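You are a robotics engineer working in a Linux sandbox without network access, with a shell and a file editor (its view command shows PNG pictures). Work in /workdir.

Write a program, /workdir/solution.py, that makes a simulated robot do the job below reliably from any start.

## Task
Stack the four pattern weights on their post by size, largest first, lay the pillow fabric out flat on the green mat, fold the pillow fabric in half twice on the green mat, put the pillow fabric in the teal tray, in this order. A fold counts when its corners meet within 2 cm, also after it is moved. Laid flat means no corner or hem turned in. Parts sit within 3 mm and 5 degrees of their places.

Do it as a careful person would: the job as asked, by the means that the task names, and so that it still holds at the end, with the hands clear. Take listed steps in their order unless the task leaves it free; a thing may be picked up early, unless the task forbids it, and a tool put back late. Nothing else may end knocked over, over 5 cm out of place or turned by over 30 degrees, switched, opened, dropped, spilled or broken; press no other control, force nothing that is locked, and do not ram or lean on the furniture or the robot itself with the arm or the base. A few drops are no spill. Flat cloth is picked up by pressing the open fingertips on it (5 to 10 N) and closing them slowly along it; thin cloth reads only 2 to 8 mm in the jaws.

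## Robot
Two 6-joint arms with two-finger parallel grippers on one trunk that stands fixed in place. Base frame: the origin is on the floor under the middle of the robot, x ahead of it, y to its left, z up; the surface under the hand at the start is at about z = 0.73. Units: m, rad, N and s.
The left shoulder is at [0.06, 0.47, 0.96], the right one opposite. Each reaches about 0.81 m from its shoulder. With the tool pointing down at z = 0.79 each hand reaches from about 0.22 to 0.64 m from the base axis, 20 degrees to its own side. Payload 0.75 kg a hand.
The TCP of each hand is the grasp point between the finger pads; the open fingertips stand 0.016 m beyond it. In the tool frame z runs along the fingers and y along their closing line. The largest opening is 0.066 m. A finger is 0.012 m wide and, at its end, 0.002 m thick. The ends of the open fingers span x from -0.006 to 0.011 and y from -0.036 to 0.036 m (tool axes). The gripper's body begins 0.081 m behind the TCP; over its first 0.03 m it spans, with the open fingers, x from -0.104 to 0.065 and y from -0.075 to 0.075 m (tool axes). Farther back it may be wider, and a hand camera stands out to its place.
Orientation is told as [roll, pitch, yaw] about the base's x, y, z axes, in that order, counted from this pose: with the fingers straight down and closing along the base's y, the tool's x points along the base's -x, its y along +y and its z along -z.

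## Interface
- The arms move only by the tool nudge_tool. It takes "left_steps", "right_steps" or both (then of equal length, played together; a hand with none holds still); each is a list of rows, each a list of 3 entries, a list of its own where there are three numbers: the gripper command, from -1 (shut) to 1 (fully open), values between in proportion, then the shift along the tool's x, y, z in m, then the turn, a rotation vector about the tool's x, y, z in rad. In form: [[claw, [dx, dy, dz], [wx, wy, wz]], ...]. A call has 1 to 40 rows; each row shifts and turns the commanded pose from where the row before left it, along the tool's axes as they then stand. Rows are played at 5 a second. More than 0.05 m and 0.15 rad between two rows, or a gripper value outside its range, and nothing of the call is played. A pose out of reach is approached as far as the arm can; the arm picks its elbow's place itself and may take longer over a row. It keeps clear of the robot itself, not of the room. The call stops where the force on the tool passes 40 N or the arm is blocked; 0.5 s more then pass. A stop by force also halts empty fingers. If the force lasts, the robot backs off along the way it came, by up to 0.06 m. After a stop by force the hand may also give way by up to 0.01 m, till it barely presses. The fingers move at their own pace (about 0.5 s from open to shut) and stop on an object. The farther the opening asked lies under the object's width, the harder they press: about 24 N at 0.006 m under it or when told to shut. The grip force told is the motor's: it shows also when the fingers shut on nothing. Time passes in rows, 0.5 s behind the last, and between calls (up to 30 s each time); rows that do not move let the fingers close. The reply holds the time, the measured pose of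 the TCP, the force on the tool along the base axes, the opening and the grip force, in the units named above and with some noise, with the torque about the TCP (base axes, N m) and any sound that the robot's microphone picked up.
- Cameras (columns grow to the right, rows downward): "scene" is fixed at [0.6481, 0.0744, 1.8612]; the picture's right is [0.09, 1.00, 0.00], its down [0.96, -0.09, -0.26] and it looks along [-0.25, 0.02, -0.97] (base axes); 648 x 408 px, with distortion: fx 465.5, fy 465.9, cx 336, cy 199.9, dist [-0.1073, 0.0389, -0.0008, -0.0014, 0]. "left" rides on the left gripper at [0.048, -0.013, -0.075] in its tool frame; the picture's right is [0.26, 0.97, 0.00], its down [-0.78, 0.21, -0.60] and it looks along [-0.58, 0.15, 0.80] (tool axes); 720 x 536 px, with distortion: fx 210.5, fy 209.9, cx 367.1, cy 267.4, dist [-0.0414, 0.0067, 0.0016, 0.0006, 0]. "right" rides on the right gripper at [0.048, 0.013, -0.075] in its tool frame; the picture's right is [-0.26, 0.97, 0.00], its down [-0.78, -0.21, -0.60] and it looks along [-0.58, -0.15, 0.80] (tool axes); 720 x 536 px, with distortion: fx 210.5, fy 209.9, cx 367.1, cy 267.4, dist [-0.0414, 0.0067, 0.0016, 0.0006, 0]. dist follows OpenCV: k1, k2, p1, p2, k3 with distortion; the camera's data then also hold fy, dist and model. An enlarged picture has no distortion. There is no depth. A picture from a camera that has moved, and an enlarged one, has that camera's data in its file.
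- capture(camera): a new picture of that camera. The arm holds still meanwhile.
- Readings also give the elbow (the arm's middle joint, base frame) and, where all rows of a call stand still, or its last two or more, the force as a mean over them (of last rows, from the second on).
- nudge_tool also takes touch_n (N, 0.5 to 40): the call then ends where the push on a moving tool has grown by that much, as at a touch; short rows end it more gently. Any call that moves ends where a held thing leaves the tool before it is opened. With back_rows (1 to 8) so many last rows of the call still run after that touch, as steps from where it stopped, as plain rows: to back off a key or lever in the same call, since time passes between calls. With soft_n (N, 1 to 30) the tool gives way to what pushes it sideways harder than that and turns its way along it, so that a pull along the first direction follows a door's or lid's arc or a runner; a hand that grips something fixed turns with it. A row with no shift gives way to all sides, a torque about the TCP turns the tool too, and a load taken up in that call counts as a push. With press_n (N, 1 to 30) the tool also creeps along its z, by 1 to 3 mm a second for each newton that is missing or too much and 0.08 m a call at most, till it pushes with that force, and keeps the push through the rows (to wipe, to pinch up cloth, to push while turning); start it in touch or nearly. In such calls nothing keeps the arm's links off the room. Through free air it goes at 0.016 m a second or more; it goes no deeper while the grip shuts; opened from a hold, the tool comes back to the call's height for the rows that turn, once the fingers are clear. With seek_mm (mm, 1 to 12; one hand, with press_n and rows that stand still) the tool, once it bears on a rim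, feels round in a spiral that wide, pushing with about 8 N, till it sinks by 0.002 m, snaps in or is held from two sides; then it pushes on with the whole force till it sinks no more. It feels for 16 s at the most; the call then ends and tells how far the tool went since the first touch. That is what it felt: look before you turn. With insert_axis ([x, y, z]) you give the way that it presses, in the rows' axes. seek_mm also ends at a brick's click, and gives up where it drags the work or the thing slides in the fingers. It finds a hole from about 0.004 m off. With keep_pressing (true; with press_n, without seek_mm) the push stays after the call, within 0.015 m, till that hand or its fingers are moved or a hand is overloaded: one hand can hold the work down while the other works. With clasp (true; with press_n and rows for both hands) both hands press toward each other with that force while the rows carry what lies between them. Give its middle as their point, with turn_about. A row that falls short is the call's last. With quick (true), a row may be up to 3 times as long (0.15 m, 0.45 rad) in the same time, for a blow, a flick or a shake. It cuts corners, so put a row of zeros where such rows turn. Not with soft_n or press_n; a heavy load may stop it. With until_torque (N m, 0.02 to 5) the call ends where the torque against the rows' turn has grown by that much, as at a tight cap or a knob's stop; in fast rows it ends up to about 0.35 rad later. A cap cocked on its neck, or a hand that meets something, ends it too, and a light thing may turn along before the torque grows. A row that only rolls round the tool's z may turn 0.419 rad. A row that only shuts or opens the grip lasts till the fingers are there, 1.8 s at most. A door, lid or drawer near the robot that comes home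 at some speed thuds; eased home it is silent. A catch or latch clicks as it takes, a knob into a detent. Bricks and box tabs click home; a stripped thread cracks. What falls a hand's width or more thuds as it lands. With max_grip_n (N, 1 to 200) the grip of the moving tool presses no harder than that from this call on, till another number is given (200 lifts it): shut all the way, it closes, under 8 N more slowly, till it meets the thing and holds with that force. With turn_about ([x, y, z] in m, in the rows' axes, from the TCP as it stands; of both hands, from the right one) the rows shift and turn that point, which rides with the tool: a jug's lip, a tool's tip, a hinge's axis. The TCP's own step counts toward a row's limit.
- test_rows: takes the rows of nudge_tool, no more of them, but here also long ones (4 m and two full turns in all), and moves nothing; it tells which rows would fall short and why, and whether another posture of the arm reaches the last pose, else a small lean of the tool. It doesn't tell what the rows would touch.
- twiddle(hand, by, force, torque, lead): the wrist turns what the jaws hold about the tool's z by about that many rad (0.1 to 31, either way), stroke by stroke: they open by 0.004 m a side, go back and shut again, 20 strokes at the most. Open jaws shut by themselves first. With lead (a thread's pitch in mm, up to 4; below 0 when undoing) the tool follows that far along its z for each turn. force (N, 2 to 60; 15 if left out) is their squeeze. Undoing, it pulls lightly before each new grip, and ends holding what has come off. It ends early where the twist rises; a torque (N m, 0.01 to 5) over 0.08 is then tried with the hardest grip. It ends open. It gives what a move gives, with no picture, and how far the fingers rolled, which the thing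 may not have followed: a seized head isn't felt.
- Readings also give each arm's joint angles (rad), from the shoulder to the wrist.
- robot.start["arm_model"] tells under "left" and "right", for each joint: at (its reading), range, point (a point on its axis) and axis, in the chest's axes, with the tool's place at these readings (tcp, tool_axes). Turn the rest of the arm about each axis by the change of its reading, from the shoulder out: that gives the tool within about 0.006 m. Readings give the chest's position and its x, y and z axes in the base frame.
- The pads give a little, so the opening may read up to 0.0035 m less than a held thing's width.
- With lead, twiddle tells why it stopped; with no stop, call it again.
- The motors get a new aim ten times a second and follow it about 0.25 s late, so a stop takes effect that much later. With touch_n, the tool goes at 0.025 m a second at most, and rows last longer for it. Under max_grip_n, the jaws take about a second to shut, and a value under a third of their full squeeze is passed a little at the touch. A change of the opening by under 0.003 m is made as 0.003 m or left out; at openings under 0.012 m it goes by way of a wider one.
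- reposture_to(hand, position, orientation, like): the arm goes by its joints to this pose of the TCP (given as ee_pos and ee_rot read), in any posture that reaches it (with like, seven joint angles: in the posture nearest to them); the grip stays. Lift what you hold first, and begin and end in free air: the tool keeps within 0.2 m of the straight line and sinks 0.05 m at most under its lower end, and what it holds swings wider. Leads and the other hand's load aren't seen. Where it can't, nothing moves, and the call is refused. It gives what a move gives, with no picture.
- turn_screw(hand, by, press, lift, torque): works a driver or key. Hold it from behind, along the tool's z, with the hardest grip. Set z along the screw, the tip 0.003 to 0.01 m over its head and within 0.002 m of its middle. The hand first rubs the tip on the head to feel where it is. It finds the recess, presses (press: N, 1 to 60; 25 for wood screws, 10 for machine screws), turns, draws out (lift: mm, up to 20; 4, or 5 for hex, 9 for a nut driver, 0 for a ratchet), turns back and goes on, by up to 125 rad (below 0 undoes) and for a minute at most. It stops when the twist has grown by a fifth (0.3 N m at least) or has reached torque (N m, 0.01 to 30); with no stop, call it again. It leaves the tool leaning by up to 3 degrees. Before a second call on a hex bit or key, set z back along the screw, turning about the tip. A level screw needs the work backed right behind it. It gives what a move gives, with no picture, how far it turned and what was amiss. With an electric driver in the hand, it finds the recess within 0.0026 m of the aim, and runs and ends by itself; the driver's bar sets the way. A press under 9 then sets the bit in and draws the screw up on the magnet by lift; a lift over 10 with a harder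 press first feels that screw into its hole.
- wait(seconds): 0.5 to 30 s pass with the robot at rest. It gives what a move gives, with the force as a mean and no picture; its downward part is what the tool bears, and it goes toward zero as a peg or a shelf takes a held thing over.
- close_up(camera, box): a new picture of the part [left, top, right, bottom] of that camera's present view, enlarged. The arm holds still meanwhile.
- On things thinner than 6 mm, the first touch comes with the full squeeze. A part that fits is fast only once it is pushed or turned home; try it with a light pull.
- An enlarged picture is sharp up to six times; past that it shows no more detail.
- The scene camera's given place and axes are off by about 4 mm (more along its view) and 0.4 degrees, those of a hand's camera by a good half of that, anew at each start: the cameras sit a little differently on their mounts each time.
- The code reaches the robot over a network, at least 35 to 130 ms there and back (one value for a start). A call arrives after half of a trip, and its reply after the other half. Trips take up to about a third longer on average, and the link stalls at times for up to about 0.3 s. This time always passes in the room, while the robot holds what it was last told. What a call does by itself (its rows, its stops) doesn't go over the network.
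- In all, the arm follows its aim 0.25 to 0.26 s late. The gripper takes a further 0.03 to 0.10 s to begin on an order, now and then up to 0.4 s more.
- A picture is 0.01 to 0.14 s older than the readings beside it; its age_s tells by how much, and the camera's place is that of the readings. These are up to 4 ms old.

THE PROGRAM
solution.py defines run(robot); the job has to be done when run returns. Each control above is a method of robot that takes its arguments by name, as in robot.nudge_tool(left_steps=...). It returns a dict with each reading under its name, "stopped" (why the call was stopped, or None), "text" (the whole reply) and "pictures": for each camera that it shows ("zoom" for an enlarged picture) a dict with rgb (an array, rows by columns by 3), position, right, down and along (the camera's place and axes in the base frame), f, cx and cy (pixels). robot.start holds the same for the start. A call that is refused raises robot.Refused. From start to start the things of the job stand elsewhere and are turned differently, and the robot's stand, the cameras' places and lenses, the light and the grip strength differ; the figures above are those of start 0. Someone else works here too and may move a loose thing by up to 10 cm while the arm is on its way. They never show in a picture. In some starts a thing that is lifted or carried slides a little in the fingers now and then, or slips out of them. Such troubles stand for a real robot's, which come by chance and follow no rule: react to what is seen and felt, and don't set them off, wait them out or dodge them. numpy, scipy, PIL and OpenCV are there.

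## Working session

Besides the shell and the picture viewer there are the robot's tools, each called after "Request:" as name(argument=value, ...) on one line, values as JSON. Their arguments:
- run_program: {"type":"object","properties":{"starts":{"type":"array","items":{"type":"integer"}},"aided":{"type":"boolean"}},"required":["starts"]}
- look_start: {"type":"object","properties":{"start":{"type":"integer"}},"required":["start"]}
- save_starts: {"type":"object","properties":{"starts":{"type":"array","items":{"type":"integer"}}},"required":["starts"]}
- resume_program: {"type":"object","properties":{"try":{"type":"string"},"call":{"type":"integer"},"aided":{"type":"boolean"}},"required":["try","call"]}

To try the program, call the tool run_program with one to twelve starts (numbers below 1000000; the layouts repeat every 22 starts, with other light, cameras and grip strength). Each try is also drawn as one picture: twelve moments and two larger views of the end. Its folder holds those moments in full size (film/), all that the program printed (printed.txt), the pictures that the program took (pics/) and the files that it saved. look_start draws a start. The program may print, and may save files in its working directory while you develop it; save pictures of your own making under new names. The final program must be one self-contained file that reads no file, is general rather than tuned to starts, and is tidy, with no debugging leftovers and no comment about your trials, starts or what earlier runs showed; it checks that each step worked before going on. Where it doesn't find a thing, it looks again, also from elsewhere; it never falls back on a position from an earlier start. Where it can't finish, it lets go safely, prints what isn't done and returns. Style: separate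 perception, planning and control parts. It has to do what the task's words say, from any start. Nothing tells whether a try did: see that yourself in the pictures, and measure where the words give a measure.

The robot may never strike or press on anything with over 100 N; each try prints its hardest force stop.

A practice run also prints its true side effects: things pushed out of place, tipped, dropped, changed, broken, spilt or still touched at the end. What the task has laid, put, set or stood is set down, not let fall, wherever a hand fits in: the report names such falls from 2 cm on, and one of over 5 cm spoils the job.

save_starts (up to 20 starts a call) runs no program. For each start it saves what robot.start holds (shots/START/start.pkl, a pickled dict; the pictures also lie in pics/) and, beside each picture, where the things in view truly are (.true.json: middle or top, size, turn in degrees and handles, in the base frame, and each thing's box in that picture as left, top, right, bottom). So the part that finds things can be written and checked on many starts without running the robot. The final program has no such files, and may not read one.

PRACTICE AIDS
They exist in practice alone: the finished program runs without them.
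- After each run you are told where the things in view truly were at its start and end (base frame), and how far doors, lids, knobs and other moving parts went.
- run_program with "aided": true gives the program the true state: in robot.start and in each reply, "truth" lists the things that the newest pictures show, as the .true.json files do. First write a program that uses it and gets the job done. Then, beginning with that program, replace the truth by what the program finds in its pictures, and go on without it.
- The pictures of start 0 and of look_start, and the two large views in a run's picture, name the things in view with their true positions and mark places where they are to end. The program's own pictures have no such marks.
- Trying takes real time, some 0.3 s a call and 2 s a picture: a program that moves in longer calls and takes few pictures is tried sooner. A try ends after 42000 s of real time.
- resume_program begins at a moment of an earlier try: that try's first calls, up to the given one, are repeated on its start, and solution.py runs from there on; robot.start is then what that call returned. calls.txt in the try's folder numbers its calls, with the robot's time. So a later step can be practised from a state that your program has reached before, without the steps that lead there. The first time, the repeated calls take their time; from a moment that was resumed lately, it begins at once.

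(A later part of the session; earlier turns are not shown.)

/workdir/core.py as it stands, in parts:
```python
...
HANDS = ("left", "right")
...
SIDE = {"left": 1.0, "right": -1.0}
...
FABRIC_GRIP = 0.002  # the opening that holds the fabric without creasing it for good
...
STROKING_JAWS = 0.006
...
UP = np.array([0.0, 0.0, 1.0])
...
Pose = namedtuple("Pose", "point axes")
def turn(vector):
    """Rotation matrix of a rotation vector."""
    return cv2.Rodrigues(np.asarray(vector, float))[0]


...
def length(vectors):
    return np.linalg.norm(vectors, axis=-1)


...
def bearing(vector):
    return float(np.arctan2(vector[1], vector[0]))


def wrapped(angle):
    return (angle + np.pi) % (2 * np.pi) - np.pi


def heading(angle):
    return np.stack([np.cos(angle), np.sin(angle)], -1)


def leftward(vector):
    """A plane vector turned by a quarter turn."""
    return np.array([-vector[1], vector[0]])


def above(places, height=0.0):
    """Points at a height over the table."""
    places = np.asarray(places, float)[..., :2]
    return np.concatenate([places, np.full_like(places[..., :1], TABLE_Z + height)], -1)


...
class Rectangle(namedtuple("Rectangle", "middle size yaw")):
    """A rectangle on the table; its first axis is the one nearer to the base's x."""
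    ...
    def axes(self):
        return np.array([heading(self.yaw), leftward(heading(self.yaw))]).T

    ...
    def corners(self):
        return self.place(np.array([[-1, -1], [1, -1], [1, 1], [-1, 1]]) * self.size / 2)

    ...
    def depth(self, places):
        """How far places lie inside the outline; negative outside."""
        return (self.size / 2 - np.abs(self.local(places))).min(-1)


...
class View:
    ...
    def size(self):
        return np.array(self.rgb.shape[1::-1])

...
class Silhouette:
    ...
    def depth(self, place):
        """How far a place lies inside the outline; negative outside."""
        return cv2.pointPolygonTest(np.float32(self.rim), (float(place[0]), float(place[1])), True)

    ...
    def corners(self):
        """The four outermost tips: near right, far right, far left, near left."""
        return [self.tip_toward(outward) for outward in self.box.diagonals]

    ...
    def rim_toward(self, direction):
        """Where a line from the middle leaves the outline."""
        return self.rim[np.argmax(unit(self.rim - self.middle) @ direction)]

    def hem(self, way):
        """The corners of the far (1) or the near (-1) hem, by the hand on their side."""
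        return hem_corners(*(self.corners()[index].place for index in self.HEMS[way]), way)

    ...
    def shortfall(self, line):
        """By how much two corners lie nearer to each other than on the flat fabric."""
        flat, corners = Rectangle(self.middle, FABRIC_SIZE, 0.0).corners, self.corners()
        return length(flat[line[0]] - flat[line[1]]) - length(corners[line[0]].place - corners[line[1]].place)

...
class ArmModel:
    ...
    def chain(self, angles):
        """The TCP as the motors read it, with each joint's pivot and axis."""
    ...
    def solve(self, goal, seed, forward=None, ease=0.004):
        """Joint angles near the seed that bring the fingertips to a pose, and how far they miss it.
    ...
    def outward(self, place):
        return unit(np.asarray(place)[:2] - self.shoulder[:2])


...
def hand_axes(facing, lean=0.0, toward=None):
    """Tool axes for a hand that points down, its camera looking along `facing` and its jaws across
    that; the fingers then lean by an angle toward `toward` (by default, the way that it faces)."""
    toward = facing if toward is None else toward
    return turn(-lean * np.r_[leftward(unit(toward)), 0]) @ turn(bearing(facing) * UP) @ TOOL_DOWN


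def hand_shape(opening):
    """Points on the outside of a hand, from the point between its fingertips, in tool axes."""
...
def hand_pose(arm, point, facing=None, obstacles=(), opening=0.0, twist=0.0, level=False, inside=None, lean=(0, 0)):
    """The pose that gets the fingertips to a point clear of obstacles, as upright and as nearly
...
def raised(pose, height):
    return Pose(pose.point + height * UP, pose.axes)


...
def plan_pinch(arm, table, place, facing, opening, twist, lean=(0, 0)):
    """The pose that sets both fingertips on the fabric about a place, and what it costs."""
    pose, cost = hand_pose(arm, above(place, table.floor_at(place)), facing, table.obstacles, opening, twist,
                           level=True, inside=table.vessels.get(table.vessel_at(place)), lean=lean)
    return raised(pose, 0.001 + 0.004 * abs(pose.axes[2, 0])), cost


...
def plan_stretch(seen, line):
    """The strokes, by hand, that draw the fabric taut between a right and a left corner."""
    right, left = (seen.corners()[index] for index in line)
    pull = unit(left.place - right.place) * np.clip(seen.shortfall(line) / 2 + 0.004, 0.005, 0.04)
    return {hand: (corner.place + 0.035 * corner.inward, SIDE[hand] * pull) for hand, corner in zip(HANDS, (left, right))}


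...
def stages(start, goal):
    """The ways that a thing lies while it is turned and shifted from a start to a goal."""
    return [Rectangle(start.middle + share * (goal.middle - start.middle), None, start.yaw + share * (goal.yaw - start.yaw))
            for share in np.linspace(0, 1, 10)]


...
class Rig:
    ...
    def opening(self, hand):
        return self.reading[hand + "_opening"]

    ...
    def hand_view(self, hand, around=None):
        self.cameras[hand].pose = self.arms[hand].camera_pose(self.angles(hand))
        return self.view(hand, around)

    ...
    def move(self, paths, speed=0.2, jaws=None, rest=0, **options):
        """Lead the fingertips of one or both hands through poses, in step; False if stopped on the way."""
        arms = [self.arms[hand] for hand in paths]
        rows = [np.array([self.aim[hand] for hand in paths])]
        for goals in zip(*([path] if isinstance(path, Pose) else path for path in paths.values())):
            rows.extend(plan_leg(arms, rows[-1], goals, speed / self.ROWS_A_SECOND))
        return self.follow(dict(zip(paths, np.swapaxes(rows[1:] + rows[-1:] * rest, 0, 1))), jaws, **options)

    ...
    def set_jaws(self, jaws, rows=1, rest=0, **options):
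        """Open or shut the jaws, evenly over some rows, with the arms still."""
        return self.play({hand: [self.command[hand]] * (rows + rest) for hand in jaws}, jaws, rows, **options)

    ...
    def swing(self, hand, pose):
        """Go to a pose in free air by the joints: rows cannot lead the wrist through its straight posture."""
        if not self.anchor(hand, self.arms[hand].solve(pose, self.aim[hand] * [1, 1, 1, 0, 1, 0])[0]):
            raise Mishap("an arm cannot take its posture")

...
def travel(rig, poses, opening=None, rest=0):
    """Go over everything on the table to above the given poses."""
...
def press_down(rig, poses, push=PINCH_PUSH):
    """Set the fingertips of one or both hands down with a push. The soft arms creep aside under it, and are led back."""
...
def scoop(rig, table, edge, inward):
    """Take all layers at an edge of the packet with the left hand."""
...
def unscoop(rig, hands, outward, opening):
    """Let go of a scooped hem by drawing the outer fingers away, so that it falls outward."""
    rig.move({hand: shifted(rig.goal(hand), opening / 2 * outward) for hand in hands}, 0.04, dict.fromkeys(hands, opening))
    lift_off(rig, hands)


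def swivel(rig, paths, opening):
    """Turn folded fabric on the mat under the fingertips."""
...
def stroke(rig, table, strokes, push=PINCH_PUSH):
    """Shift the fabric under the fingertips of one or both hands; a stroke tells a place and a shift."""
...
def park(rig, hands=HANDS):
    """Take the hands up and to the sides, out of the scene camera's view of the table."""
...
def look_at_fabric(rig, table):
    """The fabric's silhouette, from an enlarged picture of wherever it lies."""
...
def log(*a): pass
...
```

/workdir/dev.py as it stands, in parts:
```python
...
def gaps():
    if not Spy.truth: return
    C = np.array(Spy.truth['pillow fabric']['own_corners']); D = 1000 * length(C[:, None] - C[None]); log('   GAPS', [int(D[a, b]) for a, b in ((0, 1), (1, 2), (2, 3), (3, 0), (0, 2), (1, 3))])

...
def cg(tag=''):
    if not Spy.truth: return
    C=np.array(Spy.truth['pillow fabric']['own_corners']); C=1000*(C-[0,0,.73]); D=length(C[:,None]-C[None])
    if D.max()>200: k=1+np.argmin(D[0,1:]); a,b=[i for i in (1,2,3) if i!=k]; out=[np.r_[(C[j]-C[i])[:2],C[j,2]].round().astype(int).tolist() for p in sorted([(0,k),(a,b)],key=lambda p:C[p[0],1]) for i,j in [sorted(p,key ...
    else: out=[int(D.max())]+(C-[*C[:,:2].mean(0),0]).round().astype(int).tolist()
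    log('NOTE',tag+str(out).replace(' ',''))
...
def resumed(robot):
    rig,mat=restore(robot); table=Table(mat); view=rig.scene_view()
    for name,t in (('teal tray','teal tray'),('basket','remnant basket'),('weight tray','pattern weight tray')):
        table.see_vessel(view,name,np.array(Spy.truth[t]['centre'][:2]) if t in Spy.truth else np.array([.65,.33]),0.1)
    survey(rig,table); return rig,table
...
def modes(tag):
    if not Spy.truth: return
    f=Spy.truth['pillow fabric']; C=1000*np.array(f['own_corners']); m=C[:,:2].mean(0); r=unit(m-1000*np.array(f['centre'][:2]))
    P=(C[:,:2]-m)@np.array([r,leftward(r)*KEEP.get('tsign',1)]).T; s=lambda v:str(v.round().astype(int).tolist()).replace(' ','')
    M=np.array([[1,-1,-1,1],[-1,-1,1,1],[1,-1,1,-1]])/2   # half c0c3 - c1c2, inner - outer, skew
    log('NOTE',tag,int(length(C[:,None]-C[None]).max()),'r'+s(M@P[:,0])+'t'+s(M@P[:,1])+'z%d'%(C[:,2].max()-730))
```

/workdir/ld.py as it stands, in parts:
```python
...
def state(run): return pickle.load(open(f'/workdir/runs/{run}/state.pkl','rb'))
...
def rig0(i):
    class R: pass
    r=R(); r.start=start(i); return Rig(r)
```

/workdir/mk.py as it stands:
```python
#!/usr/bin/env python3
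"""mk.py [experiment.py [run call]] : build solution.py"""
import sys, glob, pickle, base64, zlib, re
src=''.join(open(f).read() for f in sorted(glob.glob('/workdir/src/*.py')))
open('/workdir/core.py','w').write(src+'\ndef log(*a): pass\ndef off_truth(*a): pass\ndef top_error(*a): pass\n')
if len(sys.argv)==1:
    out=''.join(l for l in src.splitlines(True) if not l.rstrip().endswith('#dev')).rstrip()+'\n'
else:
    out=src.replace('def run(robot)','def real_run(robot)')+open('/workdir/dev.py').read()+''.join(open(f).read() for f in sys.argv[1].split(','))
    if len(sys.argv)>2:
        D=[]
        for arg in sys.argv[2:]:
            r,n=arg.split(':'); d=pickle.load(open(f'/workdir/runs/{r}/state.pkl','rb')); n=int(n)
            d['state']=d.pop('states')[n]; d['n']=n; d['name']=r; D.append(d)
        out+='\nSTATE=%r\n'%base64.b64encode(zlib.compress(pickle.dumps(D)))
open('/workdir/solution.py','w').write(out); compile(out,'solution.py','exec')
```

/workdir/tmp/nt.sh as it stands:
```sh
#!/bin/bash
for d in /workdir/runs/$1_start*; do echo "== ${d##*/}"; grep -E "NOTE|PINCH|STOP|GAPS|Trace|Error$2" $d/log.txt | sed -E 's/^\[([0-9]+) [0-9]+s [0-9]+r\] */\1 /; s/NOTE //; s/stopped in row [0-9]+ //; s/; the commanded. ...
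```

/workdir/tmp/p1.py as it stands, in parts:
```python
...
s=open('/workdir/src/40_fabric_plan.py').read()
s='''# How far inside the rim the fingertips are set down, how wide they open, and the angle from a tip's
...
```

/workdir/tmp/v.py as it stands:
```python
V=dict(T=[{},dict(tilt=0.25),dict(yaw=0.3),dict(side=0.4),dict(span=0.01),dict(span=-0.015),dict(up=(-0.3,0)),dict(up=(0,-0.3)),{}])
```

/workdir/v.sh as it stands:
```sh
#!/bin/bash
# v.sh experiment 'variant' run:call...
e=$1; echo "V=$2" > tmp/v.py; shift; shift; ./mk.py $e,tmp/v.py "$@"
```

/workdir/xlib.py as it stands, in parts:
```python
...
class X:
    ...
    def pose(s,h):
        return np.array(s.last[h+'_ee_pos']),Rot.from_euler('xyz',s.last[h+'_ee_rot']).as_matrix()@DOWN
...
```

```bash
cd /workdir; cat > tmp/r9.py <<'E'
import sys; sys.path.insert(0,'/workdir')
from ld import *
rig=rig0(8); st=state('028_start8')
for h in HANDS: rig.arms[h].errors=st['errors'][h]
def body(h,pose):
    arm=rig.arms[h]; q=arm.solve(pose,np.array([bearing(arm.outward(pose.point)),0.8,1.2,0,1.0,0]))[0]; _,piv,_=arm.chain(q)
    return np.vstack([pose.point+hand_shape(0.048)@pose.axes.T]),np.linspace(piv[2],piv[4],8),q
for cx,cy in ((0.46,-0.025),(0.43,-0.025),(0.43,-0.05)):
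  for psi in (0,-0.2,-0.4,-0.6):
    for fi in (0.03,0.055):
        a=heading(psi); c=np.array([cx,cy])
        pf,cf=hand_pose(rig.arms['right'],above(c+(0.155-fi)*a),a,(),0.048,0,level=True)
        out=[]
        for sgn,lean in ((1,0),(1,0.3),(1,0.6),(-1,0.3)):
            pn,cn=hand_pose(rig.arms['left'],above(c-0.135*a),sgn*a,(),0.048,0,level=True,lean=lean*a)
            A,La,qa=body('right',pf); B,Lb,qb=body('left',pn)
            out.append((round(cn,1),int(1000*min(length(A[:,None]-B).min(),length(La[:,None]-B).min()-0.04,length(Lb[:,None]-A).min()-0.04,length(La[:,None]-Lb).min()-0.08))))
        print(cx,cy,psi,fi,'far',round(cf,2),round(np.arccos(-pf.axes[2,2]),2),[(float(a),b) for a,b in out])
print(rig.arms['left'].limits)
E
python3 tmp/r9.py
```

```text
0.46 -0.025 0 0.03 far 32.48 0.84 [(0.0, -15), (0.0, -25), (0.0, 12), (0.0, 37)]
0.46 -0.025 0 0.055 far 0.52 0.72 [(0.0, -7), (0.0, -19), (0.0, 9), (0.0, 34)]
0.46 -0.025 -0.2 0.03 far 37.62 0.78 [(0.0, -15), (0.0, -8), (0.0, 33), (0.0, 54)]
0.46 -0.025 -0.2 0.055 far 26.22 0.78 [(0.0, -5), (0.0, -24), (0.0, 8), (0.0, 34)]
0.46 -0.025 -0.4 0.03 far 40.82 0.66 [(0.0, 0), (0.0, 17), (0.0, 60), (0.0, 80)]
0.46 -0.025 -0.4 0.055 far 33.07 0.6 [(0.0, 5), (0.0, 6), (0.0, 47), (0.0, 73)]
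0.46 -0.025 -0.6 0.03 far 37.44 0.42 [(0.0, 42), (0.0, 67), (0.0, 112), (0.0, 132)]
0.46 -0.025 -0.6 0.055 far 33.07 0.36 [(0.0, 36), (0.0, 57), (0.0, 101), (0.0, 122)]
0.43 -0.025 0 0.03 far 0.44 0.66 [(0.0, -1), (0.0, 1), (0.0, 36), (0.0, 62)]
0.43 -0.025 0 0.055 far 0.18 0.42 [(0.0, 27), (0.0, 28), (0.0, 56), (0.0, 78)]
0.43 -0.025 -0.2 0.03 far 0.44 0.66 [(0.0, -1), (0.0, 8), (0.0, 51), (0.0, 78)]
0.43 -0.025 -0.2 0.055 far 0.18 0.42 [(0.0, 27), (0.0, 34), (0.0, 71), (0.0, 101)]
0.43 -0.025 -0.4 0.03 far 21.12 0.6 [(0.0, 9), (0.0, 26), (0.0, 70), (0.0, 93)]
0.43 -0.025 -0.4 0.055 far 0.13 0.36 [(0.0, 36), (0.0, 53), (0.0, 93), (0.0, 122)]
0.43 -0.025 -0.6 0.03 far 0.09 0.3 [(0.0, 64), (0.0, 92), (0.0, 136), (0.0, 149)]
0.43 -0.025 -0.6 0.055 far 0.03 0.18 [(0.0, 64), (0.0, 94), (0.0, 137), (0.0, 131)]
0.43 -0.05 0 0.03 far 0.18 0.42 [(0.0, 41), (0.0, 44), (0.0, 72), (0.0, 92)]
0.43 -0.05 0 0.055 far 0.09 0.3 [(0.0, 46), (0.0, 49), (0.0, 75), (0.0, 94)]
0.43 -0.05 -0.2 0.03 far 0.13 0.36 [(0.0, 53), (0.0, 64), (0.0, 97), (0.0, 124)]
0.43 -0.05 -0.2 0.055 far 0.06 0.24 [(0.0, 57), (0.0, 67), (0.0, 99), (0.0, 125)]
0.43 -0.05 -0.4 0.03 far 0.06 0.24 [(0.0, 75), (0.0, 95), (0.0, 133), (0.0, 152)]
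0.43 -0.05 -0.4 0.055 far 0.01 0.12 [(0.0, 66), (0.0, 97), (0.0, 135), (0.0, 135)]
0.43 -0.05 -0.6 0.03 far 0.0 0.0 [(0.0, 94), (0.0, 140), (0.0, 185), (0.0, 169)]
0.43 -0.05 -0.6 0.055 far 0.0 0.0 [(0.0, 73), (0.0, 117), (0.0, 162), (0.0, 144)]
[[-3.0293 -1.7901  0.45   -3.0293 -1.8076 -3.0293]
 [ 3.0293  1.1967  3.0817  3.0293  2.1741  3.0293]]
```

View /workdir/runs/059_start8/film.png

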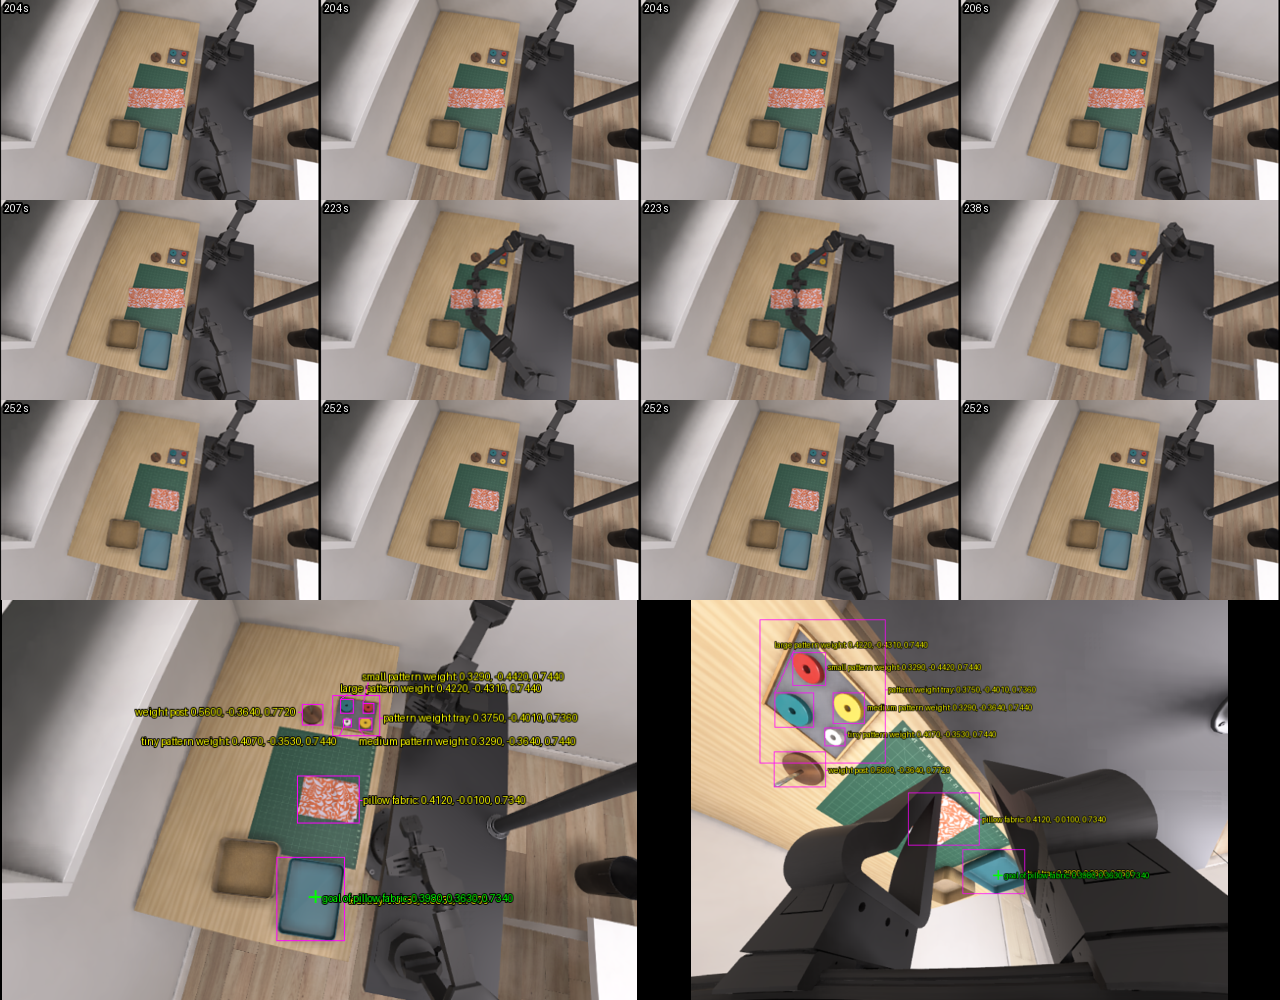

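```bash
cd /workdir; cp -r src tmp/src_060; cat > e36.py <<'E'
def again(rig,table,tag):
    park(rig); seen=look_at_fabric(rig,table); cg(tag); return seen
def crease_ends(seen,mates,hint):
    places = np.array([corner.place for corner in seen.corners()])[np.array(mates)]
    middle = places.mean((0, 1))
    along = heading(np.angle(-np.prod((places - middle) @ [1, 1j], axis=1).sum()) / 2 + np.pi / 2); along*=np.sign(along@hint)
    line = [place for place in middle + np.arange(-0.3, 0.3, 0.001)[:, None] * along if seen.depth(place) > 0]
    return {"left": line[-1], "right": line[0]},along
def fold(rig,table,seen,mates,hint,insets,leans,w,push,d,end,Ts,bias=(0,0)):
    ends,along=crease_ends(seen,mates,hint); opening=dict(zip(HANDS,w))
    plans={h:plan_pinch(rig.arms[h],table,ends[h]-SIDE[h]*i*along-b*leftward(along),along*np.sign(along@rig.arms[h].outward(ends[h])),opening[h],0.0,-SIDE[h]*l*along) for h,i,l,b in zip(HANDS,insets,leans,bias)}
    log('NOTE cost',[round(float(c),2) for p,c in plans.values()]); grips={h:p for h,(p,c) in plans.items()}
    travel(rig,grips,0.048); rig.set_jaws(opening); press_down(rig,grips,push)
    rig.set_jaws(dict.fromkeys(HANDS,FABRIC_GRIP),rows=6)
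    rig.move({hand: raised(grip, 0.04) for hand, grip in grips.items()}, speed=0.1)
    for h in HANDS: log('PINCHED', h, rig.opening(h))
    goal=Rectangle(np.array(end),None,0.); way=-1
    crease = grips["left"].point - grips["right"].point; a=wrapped(goal.yaw - bearing(-leftward(crease[:2]))); swing = turn(a * UP); m0=(grips['left'].point+grips['right'].point)/2
    rig.move({h:raised(grips[h],d+0.03) for h in HANDS},speed=0.12)
    if abs(a)>0.4:
        m1=goal.place((d+0.08,0))
        rig.move({h:[Pose(above(m0[:2]+s*(m1-m0[:2]),d+0.03)+turn(s*a*UP)@(grips[h].point-m0),turn(s*a*UP)@grips[h].axes) for s in np.linspace(0,1,7)[1:]] for h in HANDS},speed=0.15)
    for k,T in enumerate(Ts):
        def at(short,height,tilt=1):
            mid=above(goal.place((-way*short,T.get('side',0)*(0.17-short))),height)
            R=turn(-way*T.get('yaw',0)*UP)@turn((tilt*T.get('tilt',0),0,0))
            return {h:Pose(mid+R@[0,SIDE[h]*(length(crease)-0.002+T.get('span',0))/2,0],R@swing@grips[h].axes) for h in HANDS}
        def go(S,**kw): rig.move({h:[s[h] for s in S] for h in HANDS},**kw)
        g=T.get('drag',0.08)
        go([at(d+g+0.015,d+0.025)],speed=0.2,rest=2)
        if not k: cg('hang'); rig.hand_view('left'); rig.hand_view('right')
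        go([at(d+g,d),at(d+g-0.07,d-0.02),at(g+0.02,0.08),at(g-0.03,0.02,0),at(0.,0.008,0)],speed=T.get('speed',0.12),rest=1); cg('down')
    unscoop(rig,HANDS,way*goal.axes[:,0],0.03)
def main(robot):
    rig,table=resumed(robot); log('NOTE',V); seen=look_at_fabric(rig,table)
    if seen.area>0.1:
        for _ in range(2):
            gaps(); line=max(seen.DIAGONALS,key=seen.shortfall)
            if seen.shortfall(line)<0.009: break
            stroke(rig,table,plan_stretch(seen,line)); park(rig); seen=look_at_fabric(rig,table)
        shift=np.array([0.43,-0.05])-seen.middle
        if length(shift)>0.012:
            stroke(rig,table,{h:(c.place+0.045*c.inward,shift) for h,c in seen.hem(-1).items()}); park(rig); seen=look_at_fabric(rig,table); gaps()
        fold(rig,table,seen,((3,0),(2,1)),(-1,0),(0.025,0.03),(0.5,0.0),(0.048,0.048),11.,0.205,(0.32,-0.025),[{}]); seen=again(rig,table,'F1')
    if seen.box.size[1]>0.27:
        paths = {hand: [] for hand in HANDS}; s=V.get('turn',-1)
        for (index, stage), hand in product(enumerate(stages(seen.box, Rectangle(np.array([0.45,-0.01]),None,1.45*s))), HANDS):
            place = stage.place((0.03*s*SIDE[hand]*0, SIDE[hand] * (0.115 + 0.0004 * index)))
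            pose, c = hand_pose(rig.arms[hand], above(place, 0.002), heading(stage.yaw - 0.75*s - 0.75 * SIDE[hand]), table.obstacles, STROKING_JAWS, lean=0.3 * rig.arms[hand].outward(place))
            paths[hand].append(raised(pose, 0.005 * length(pose.axes[2, :2])))
        swivel(rig,paths,STROKING_JAWS); seen=again(rig,table,'SW')
    if 'F2' in V:
        fold(rig,table,seen,((0,1),(3,2)),(0,1),end=(0.34,-0.01),**V['F2']); seen=again(rig,table,'F2'); modes('')
E
./v.sh e36.py 'dict(F2=dict(insets=(0.02,0.02),leans=(0.35,0.35),w=(0.048,0.048),push=16.,d=0.143,Ts=[dict(drag=0.12)]*2))' 028_start8:108
```

```text
(no output)
```

Request:
resume_program(try="028_start8", call=108, aided=true)

```text
start 8: the program ran to its end; ended at 275 s after 97 calls; force stops 0; side effects: none; picture: runs/061_start8/film.png
truly, at the start (base frame, m): weight post middle [0.56, -0.364, 0.772], turned -36.0 degrees; large pattern weight middle [0.422, -0.431, 0.744], turned -90.0 degrees; medium pattern weight middle [0.329, -0.364, 0.744], turned -90.0 degrees; small pattern weight middle [0.329, -0.442, 0.744], turned -90.0 degrees; tiny pattern weight middle [0.407, -0.353, 0.744], turned -172.0 degrees; pillow fabric middle [0.647, 0.311, 0.753], its own corners [[0.718, 0.412, 0.745], [0.546, 0.39, 0.739], [0.56, 0.217, 0.739], [0.761, 0.244, 0.747]], 28% lying open; green mat top [0.475, -0.025, 0.73], turned 90.0 degrees; fabric tray top [0.398, 0.363, 0.734], turned -87.0 degrees; pattern weight tray middle [0.375, -0.401, 0.736], turned -90.0 degrees
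truly, at the end (base frame, m): weight post middle [0.56, -0.364, 0.772], turned -36.0 degrees; large pattern weight middle [0.422, -0.431, 0.744], turned -90.0 degrees; medium pattern weight middle [0.329, -0.364, 0.744], turned -90.0 degrees; small pattern weight middle [0.329, -0.442, 0.744], turned -90.0 degrees; tiny pattern weight middle [0.407, -0.353, 0.744], turned -172.0 degrees; pillow fabric middle [0.408, 0.037, 0.738], its own corners [[0.562, 0.044, 0.731], [0.471, -0.104, 0.731], [0.464, -0.091, 0.731], [0.389, 0.073, 0.731]], 36% lying open; green mat top [0.475, -0.025, 0.73], turned 90.0 degrees; fabric tray top [0.398, 0.363, 0.734], turned -87.0 degrees; teal tray middle [0.398, 0.363, 0.75], turned -87.0 degrees; pattern weight tray middle [0.375, -0.401, 0.736], turned -90.0 degrees
```

```bash
cd /workdir; for n in 061; do tmp/nt.sh $n | tr '|' '\n'; done; R=0.27 python3 tmp/hv.py 061 5 8:100-260
```

```text
== 061_start8
110 {'F2': {'insets': (0.02, 0.02), 'leans': (0.35, 0.35), 'w': (0.048, 0.048), 'push': 16.0, 'd': 0.143, 'Ts': [{'drag': 0.12}, {'drag': 0.12}]}}
112 GAPS [424, 308, 435, 298, 544, 508]
126 GAPS [428, 309, 434, 307, 531, 528]
152 GAPS [428, 311, 432, 310, 532, 529]
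152 cost [0.0, 0.23]
161 Pl0.0023
161 Pr0.0018
164 hang[[17,-5,15],[5,-12,18]]
167 down[[-2,9,1],[17,-8,12]]
172 F1[[-1,9,1],[17,-9,12]]
184 SW[[9,3,1],[-7,-21,1]]
184 cost [0.0, 0.0]
193 Pl0.0028
193 Pr0.0023
195 hang[199,[66,38,1],[13,-67,19],[12,-70,17],[-91,100,1]]
198 down[192,[101,74,1],[-5,-86,1],[-8,-70,4],[-87,82,1]]
200 down[196,[91,64,1],[-1,-86,1],[-9,-72,1],[-81,94,0]]
205 F2[195,[90,64,1],[0,-84,1],[-8,-72,1],[-82,92,1]]
205  195 r[-98,-81,67]t[122,-44,49]z1
```

View /workdir/tmp/a.png

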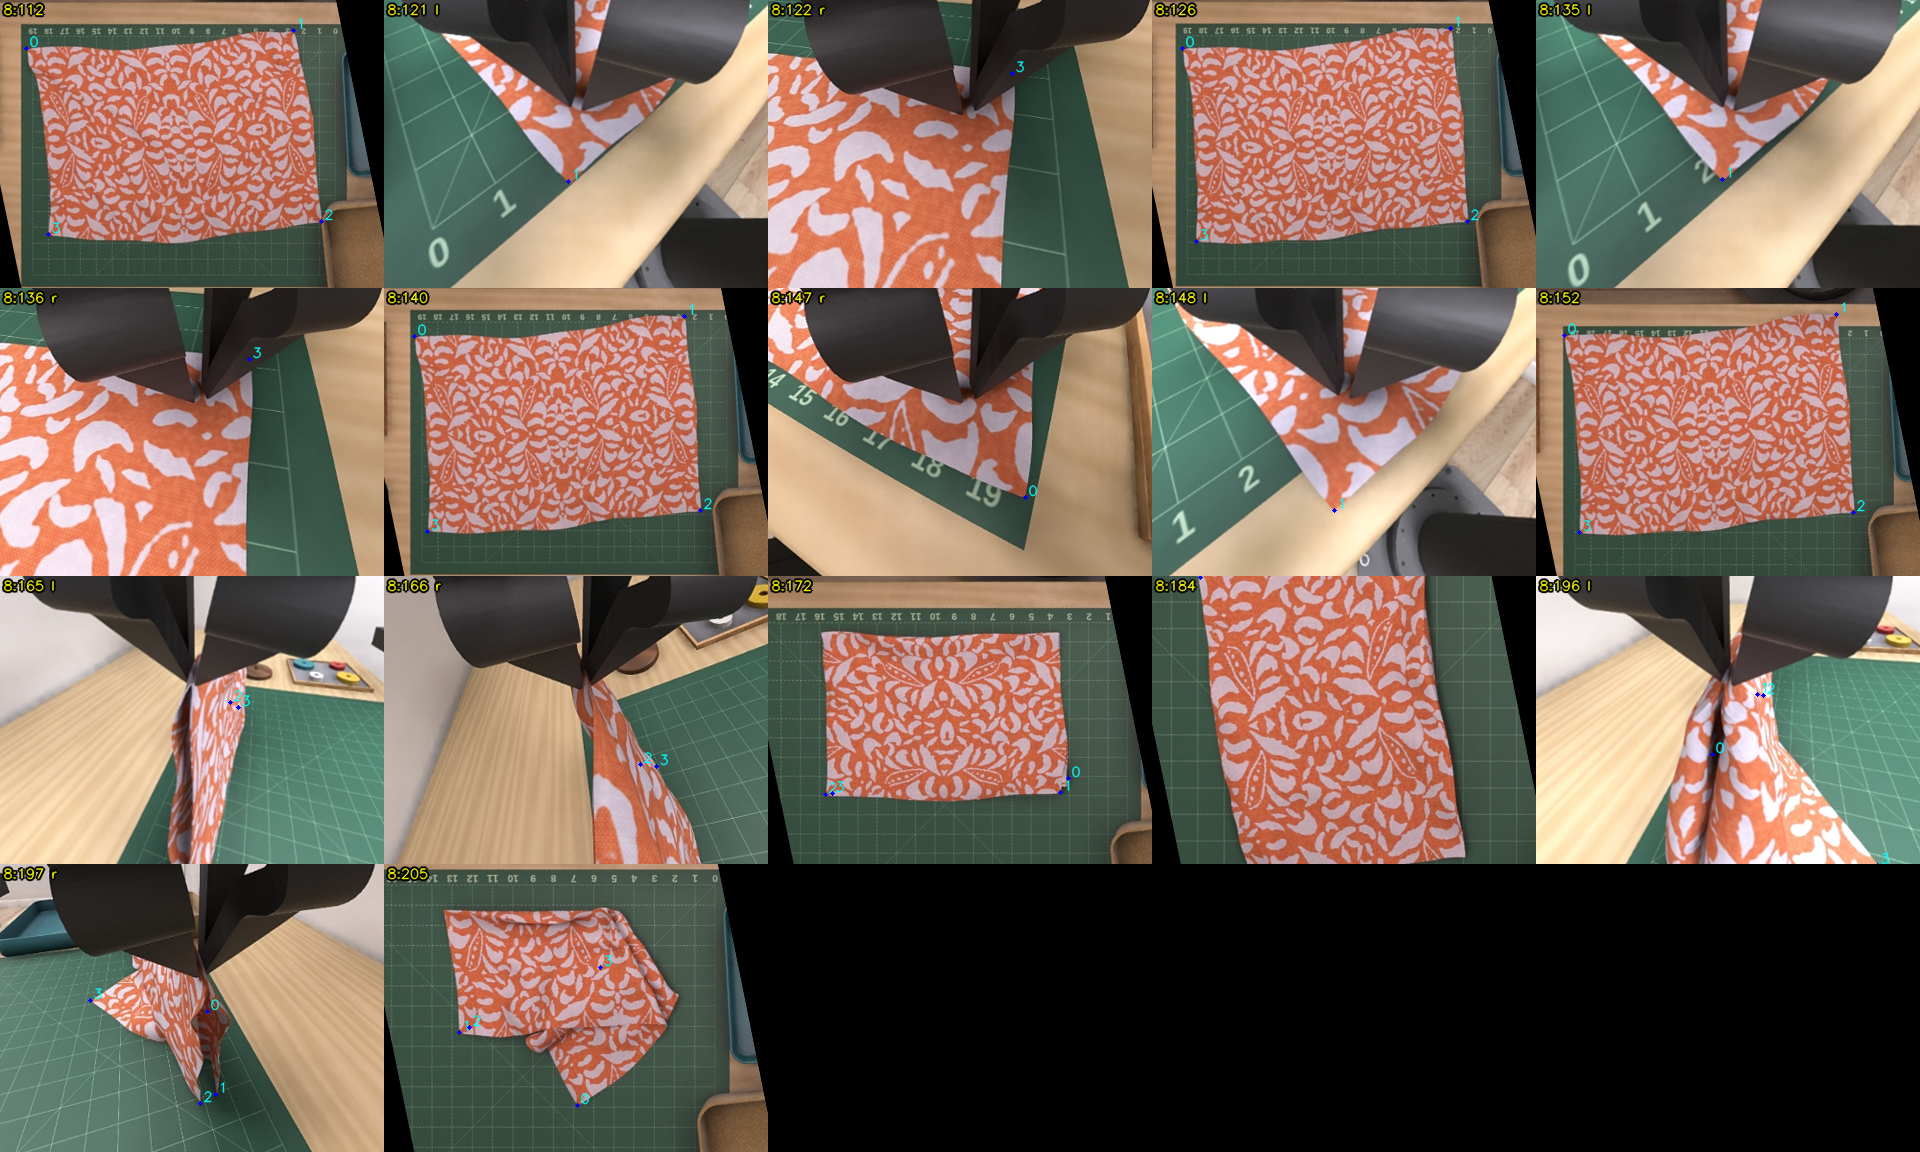

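```bash
cd /workdir; ./v.sh e36.py 'dict(F2=dict(insets=(0.025,0.02),leans=(0.35,0.35),w=(0.066,0.066),push=21.,d=0.135,Ts=[dict(drag=0.12)]*2))' 061_start8:184
```

```text
(no output)
```

Request:
resume_program(try="061_start8", call=184, aided=true)

```text
start 8: the program ran to its end; ended at 278 s after 25 calls; force stops 0; side effects: none; picture: runs/062_start8/film.png
truly, at the start (base frame, m): weight post middle [0.56, -0.364, 0.772], turned -36.0 degrees; large pattern weight middle [0.422, -0.431, 0.744], turned -90.0 degrees; medium pattern weight middle [0.329, -0.364, 0.744], turned -90.0 degrees; small pattern weight middle [0.329, -0.442, 0.744], turned -90.0 degrees; tiny pattern weight middle [0.407, -0.353, 0.744], turned -172.0 degrees; pillow fabric middle [0.647, 0.311, 0.753], its own corners [[0.718, 0.412, 0.745], [0.546, 0.39, 0.739], [0.56, 0.217, 0.739], [0.761, 0.244, 0.747]], 28% lying open; green mat top [0.475, -0.025, 0.73], turned 90.0 degrees; fabric tray top [0.398, 0.363, 0.734], turned -87.0 degrees; pattern weight tray middle [0.375, -0.401, 0.736], turned -90.0 degrees
truly, at the end (base frame, m): weight post middle [0.56, -0.364, 0.772], turned -36.0 degrees; large pattern weight middle [0.422, -0.431, 0.744], turned -90.0 degrees; medium pattern weight middle [0.329, -0.364, 0.744], turned -90.0 degrees; small pattern weight middle [0.329, -0.442, 0.744], turned -90.0 degrees; tiny pattern weight middle [0.407, -0.353, 0.744], turned -172.0 degrees; pillow fabric middle [0.374, -0.003, 0.735], its own corners [[0.468, -0.114, 0.731], [0.455, -0.109, 0.732], [0.449, -0.091, 0.731], [0.438, -0.089, 0.732]], 27% lying open; green mat top [0.475, -0.025, 0.73], turned 90.0 degrees; fabric tray top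 [0.398, 0.363, 0.734], turned -87.0 degrees; teal tray middle [0.398, 0.363, 0.75], turned -87.0 degrees; pattern weight tray middle [0.375, -0.401, 0.736], turned -90.0 degrees
```

```bash
cd /workdir; for n in 062; do tmp/nt.sh $n | tr '|' '\n'; done; R=0.16 python3 tmp/hv.py 062 4 8:100-260
```

```text
== 062_start8
186 {'F2': {'insets': (0.025, 0.02), 'leans': (0.35, 0.35), 'w': (0.066, 0.066), 'push': 21.0, 'd': 0.135, 'Ts': [{'drag': 0.12}, {'drag': 0.12}]}}
188 cost [0.0, 0.0]
197 Pl0.0037
197 Pr0.0035
199 hang[35,[-8,-6,13],[7,2,30],[-2,0,28],[4,4,45]]
202 down[40,[18,-12,1],[3,-7,2],[-6,8,1],[-14,12,2]]
204 down[38,[15,-13,1],[1,-9,2],[-3,9,1],[-14,12,2]]
209 F2[39,[16,-13,1],[2,-8,2],[-4,10,1],[-14,12,2]]
209  39 r[2,-28,10]t[0,-1,7]z2
```

View /workdir/tmp/a.png

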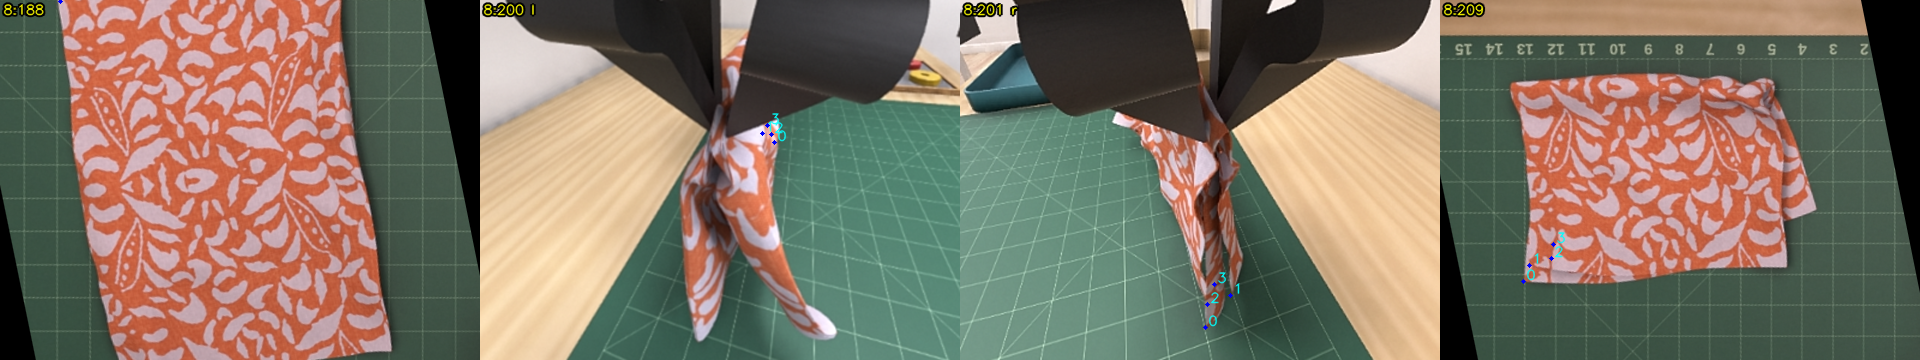

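```bash
cd /workdir; python3 - <<'E'
s=open('e36.py').read()
s=s.replace("press_down(rig,grips,push)","[press_down(rig,{h:grips[h]},p) for h,p in zip(HANDS,push)] if isinstance(push,tuple) else press_down(rig,grips,push)").replace("; modes('')","")
s=s.replace("R@[0,SIDE[h]*(length(crease)-0.002+T.get('span',0))/2,0]","R@[0,SIDE[h]*(length(crease)-0.002+T.get('span',0))/2,0]+(max(w)-opening[h])/2*np.array([0,0,1] if tilt else [way,0,0])")
open('e36.py','w').write(s)
E
./v.sh e36.py 'dict(F2=dict(insets=(0.045,0.02),leans=(0.4,0.4),w=(0.048,0.066),push=(11.,21.),d=0.135,Ts=[dict(drag=0.12)]*2))' 061_start8:184
```

```text
(no output)
```

Request:
resume_program(try="061_start8", call=184, aided=true)

```text
start 8: the program ran to its end; ended at 286 s after 28 calls; force stops 0; side effects: none; picture: runs/063_start8/film.png
truly, at the start (base frame, m): weight post middle [0.56, -0.364, 0.772], turned -36.0 degrees; large pattern weight middle [0.422, -0.431, 0.744], turned -90.0 degrees; medium pattern weight middle [0.329, -0.364, 0.744], turned -90.0 degrees; small pattern weight middle [0.329, -0.442, 0.744], turned -90.0 degrees; tiny pattern weight middle [0.407, -0.353, 0.744], turned -172.0 degrees; pillow fabric middle [0.647, 0.311, 0.753], its own corners [[0.718, 0.412, 0.745], [0.546, 0.39, 0.739], [0.56, 0.217, 0.739], [0.761, 0.244, 0.747]], 28% lying open; green mat top [0.475, -0.025, 0.73], turned 90.0 degrees; fabric tray top [0.398, 0.363, 0.734], turned -87.0 degrees; pattern weight tray middle [0.375, -0.401, 0.736], turned -90.0 degrees
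truly, at the end (base frame, m): weight post middle [0.56, -0.364, 0.772], turned -36.0 degrees; large pattern weight middle [0.422, -0.431, 0.744], turned -90.0 degrees; medium pattern weight middle [0.329, -0.364, 0.744], turned -90.0 degrees; small pattern weight middle [0.329, -0.442, 0.744], turned -90.0 degrees; tiny pattern weight middle [0.407, -0.353, 0.744], turned -172.0 degrees; pillow fabric middle [0.384, 0.001, 0.734], its own corners [[0.467, -0.118, 0.731], [0.455, -0.103, 0.735], [0.451, -0.099, 0.731], [0.454, -0.091, 0.732]], 28% lying open; green mat top [0.475, -0.025, 0.73], turned 90.0 degrees; fabric tray top [0.398, 0.363, 0.734], turned -87.0 degrees; teal tray middle [0.398, 0.363, 0.75], turned -87.0 degrees; pattern weight tray middle [0.375, -0.401, 0.736], turned -90.0 degrees
```

```bash
cd /workdir; ./v.sh e36.py 'dict(F2=dict(insets=(0.07,0.02),leans=(0.6,0.45),w=(0.066,0.066),push=(21.,21.),d=0.135,Ts=[dict(drag=0.12)]*2))' 061_start8:184
```

```text
(no output)
```

Request:
resume_program(try="061_start8", call=184, aided=true)

```text
start 8: the program ran to its end; ended at 283 s after 30 calls; force stops 0; side effects: none; picture: runs/064_start8/film.png
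truly, at the start (base frame, m): weight post middle [0.56, -0.364, 0.772], turned -36.0 degrees; large pattern weight middle [0.422, -0.431, 0.744], turned -90.0 degrees; medium pattern weight middle [0.329, -0.364, 0.744], turned -90.0 degrees; small pattern weight middle [0.329, -0.442, 0.744], turned -90.0 degrees; tiny pattern weight middle [0.407, -0.353, 0.744], turned -172.0 degrees; pillow fabric middle [0.647, 0.311, 0.753], its own corners [[0.718, 0.412, 0.745], [0.546, 0.39, 0.739], [0.56, 0.217, 0.739], [0.761, 0.244, 0.747]], 28% lying open; green mat top [0.475, -0.025, 0.73], turned 90.0 degrees; fabric tray top [0.398, 0.363, 0.734], turned -87.0 degrees; pattern weight tray middle [0.375, -0.401, 0.736], turned -90.0 degrees
truly, at the end (base frame, m): weight post middle [0.56, -0.364, 0.772], turned -36.0 degrees; large pattern weight middle [0.422, -0.431, 0.744], turned -90.0 degrees; medium pattern weight middle [0.329, -0.364, 0.744], turned -90.0 degrees; small pattern weight middle [0.329, -0.442, 0.744], turned -90.0 degrees; tiny pattern weight middle [0.407, -0.353, 0.744], turned -172.0 degrees; pillow fabric middle [0.383, 0.017, 0.734], its own corners [[0.471, -0.089, 0.731], [0.457, -0.087, 0.733], [0.452, -0.087, 0.731], [0.454, -0.078, 0.732]], 27% lying open; green mat top [0.475, -0.025, 0.73], turned 90.0 degrees; fabric tray top [0.398, 0.363, 0.734], turned -87.0 degrees; teal tray middle [0.398, 0.363, 0.75], turned -87.0 degrees; pattern weight tray middle [0.375, -0.401, 0.736], turned -90.0 degrees
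```

```bash
cd /workdir; for n in 063 064; do tmp/nt.sh $n | tr '|' '\n'; done; R=0.16 python3 tmp/hv.py 063 3 8:190-260 064:8:190-260
```

```text
== 063_start8
186 {'F2': {'insets': (0.045, 0.02), 'leans': (0.4, 0.4), 'w': (0.048, 0.066), 'push': (11.0, 21.0), 'd': 0.135, 'Ts': [{'drag': 0.12}, {'drag': 0.12}
188 cost [0.0, 0.0]
200 Pl0.003
200 Pr0.0035
202 hang[32,[-8,-6,14],[21,1,28],[-10,-2,28],[-2,8,25]]
205 down[30,[12,-14,1],[-2,-1,4],[-8,3,1],[-2,13,2]]
207 down[29,[10,-15,1],[-2,-1,5],[-6,4,1],[-3,12,2]]
212 F2[29,[10,-15,1],[-2,0,5],[-6,4,1],[-3,12,2]]

== 064_start8
186 {'F2': {'insets': (0.07, 0.02), 'leans': (0.6, 0.45), 'w': (0.066, 0.066), 'push': (21.0, 21.0), 'd': 0.135, 'Ts': [{'drag': 0.12}, {'drag': 0.12}
188 cost [0.0, 0.0]
202 Pl0.0035
202 Pr0.0035
204 hang[26,[4,9,12],[13,-1,32],[-10,-8,27],[-8,0,25]]
207 down[20,[12,-5,1],[-1,-1,3],[-8,-1,1],[-3,8,2]]
209 down[21,[14,-3,1],[-2,-2,3],[-6,-3,1],[-5,7,2]]
214 F2[20,[12,-4,1],[-2,-2,3],[-6,-2,1],[-4,7,2]]
```

View /workdir/tmp/a.png

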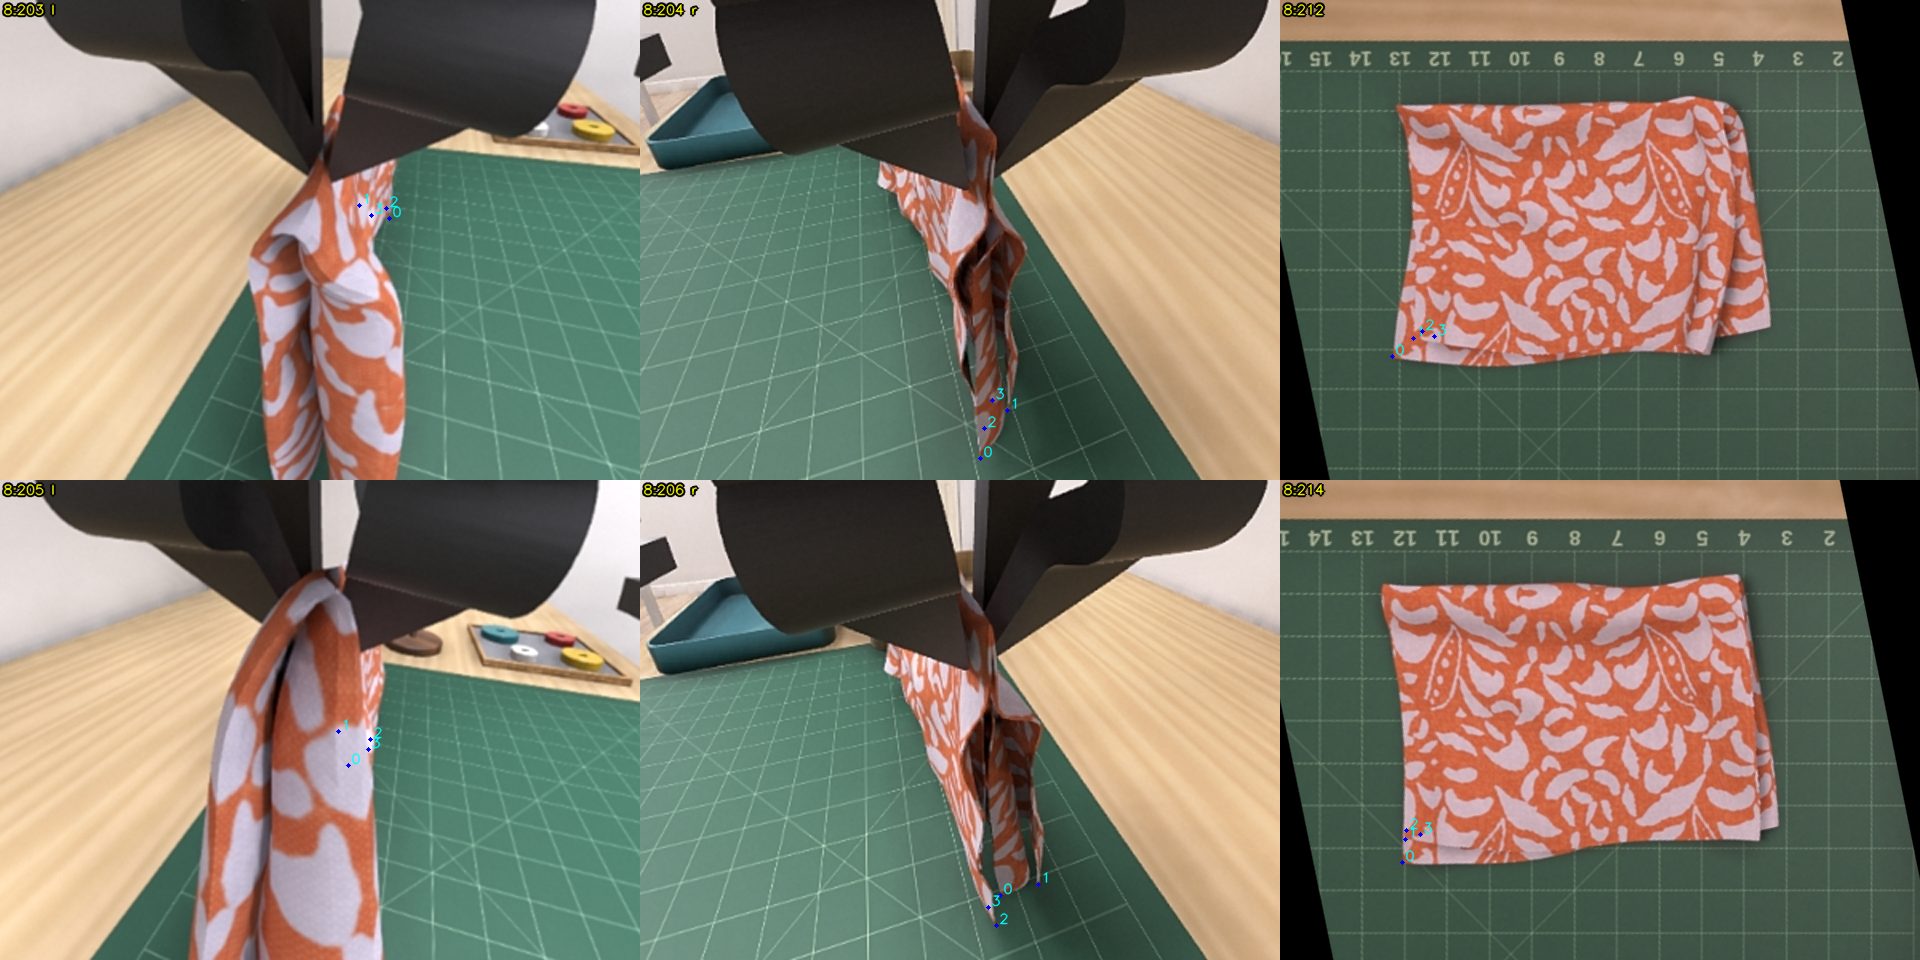

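```bash
cd /workdir; cat > e37.py <<'E'
def main(robot):
    rig,table=resumed(robot); log('NOTE',V); seen=look_at_fabric(rig,table); globals().update(V.get('G',{}))
    tray = table.vessels["teal tray"].outline; way = tray.axes[:, 1]
    scoop(rig, table, seen.rim_toward(way)-V.get('inset',0)*way, -way); cg('up')
    wall, axes = -tray.size[1] / 2, hand_axes(tray.axes[:, 0])
    for seg in V.get('P',[[(-0.04, 0.075), (0.03, 0.065)], [(0.08, 0.025), (0.13, 0.022)],[(0.18,0.02)],[(0.215, 0.02), (0.22, 0.013)]]):
        rig.move({"left": [Pose(above(tray.place((0.0, wall + past)), height), axes) for past, height in seg]}, speed=0.08,rest=1)
        rig.hand_view('left'); cg(); look_at_fabric(rig,table)
    unscoop(rig, ["left"], way, 0.026); park(rig); look_at_fabric(rig,table); cg('END')
E
./v.sh e37.py 'dict(inset=0.003)' 064_start8:214
```

```text
(no output)
```

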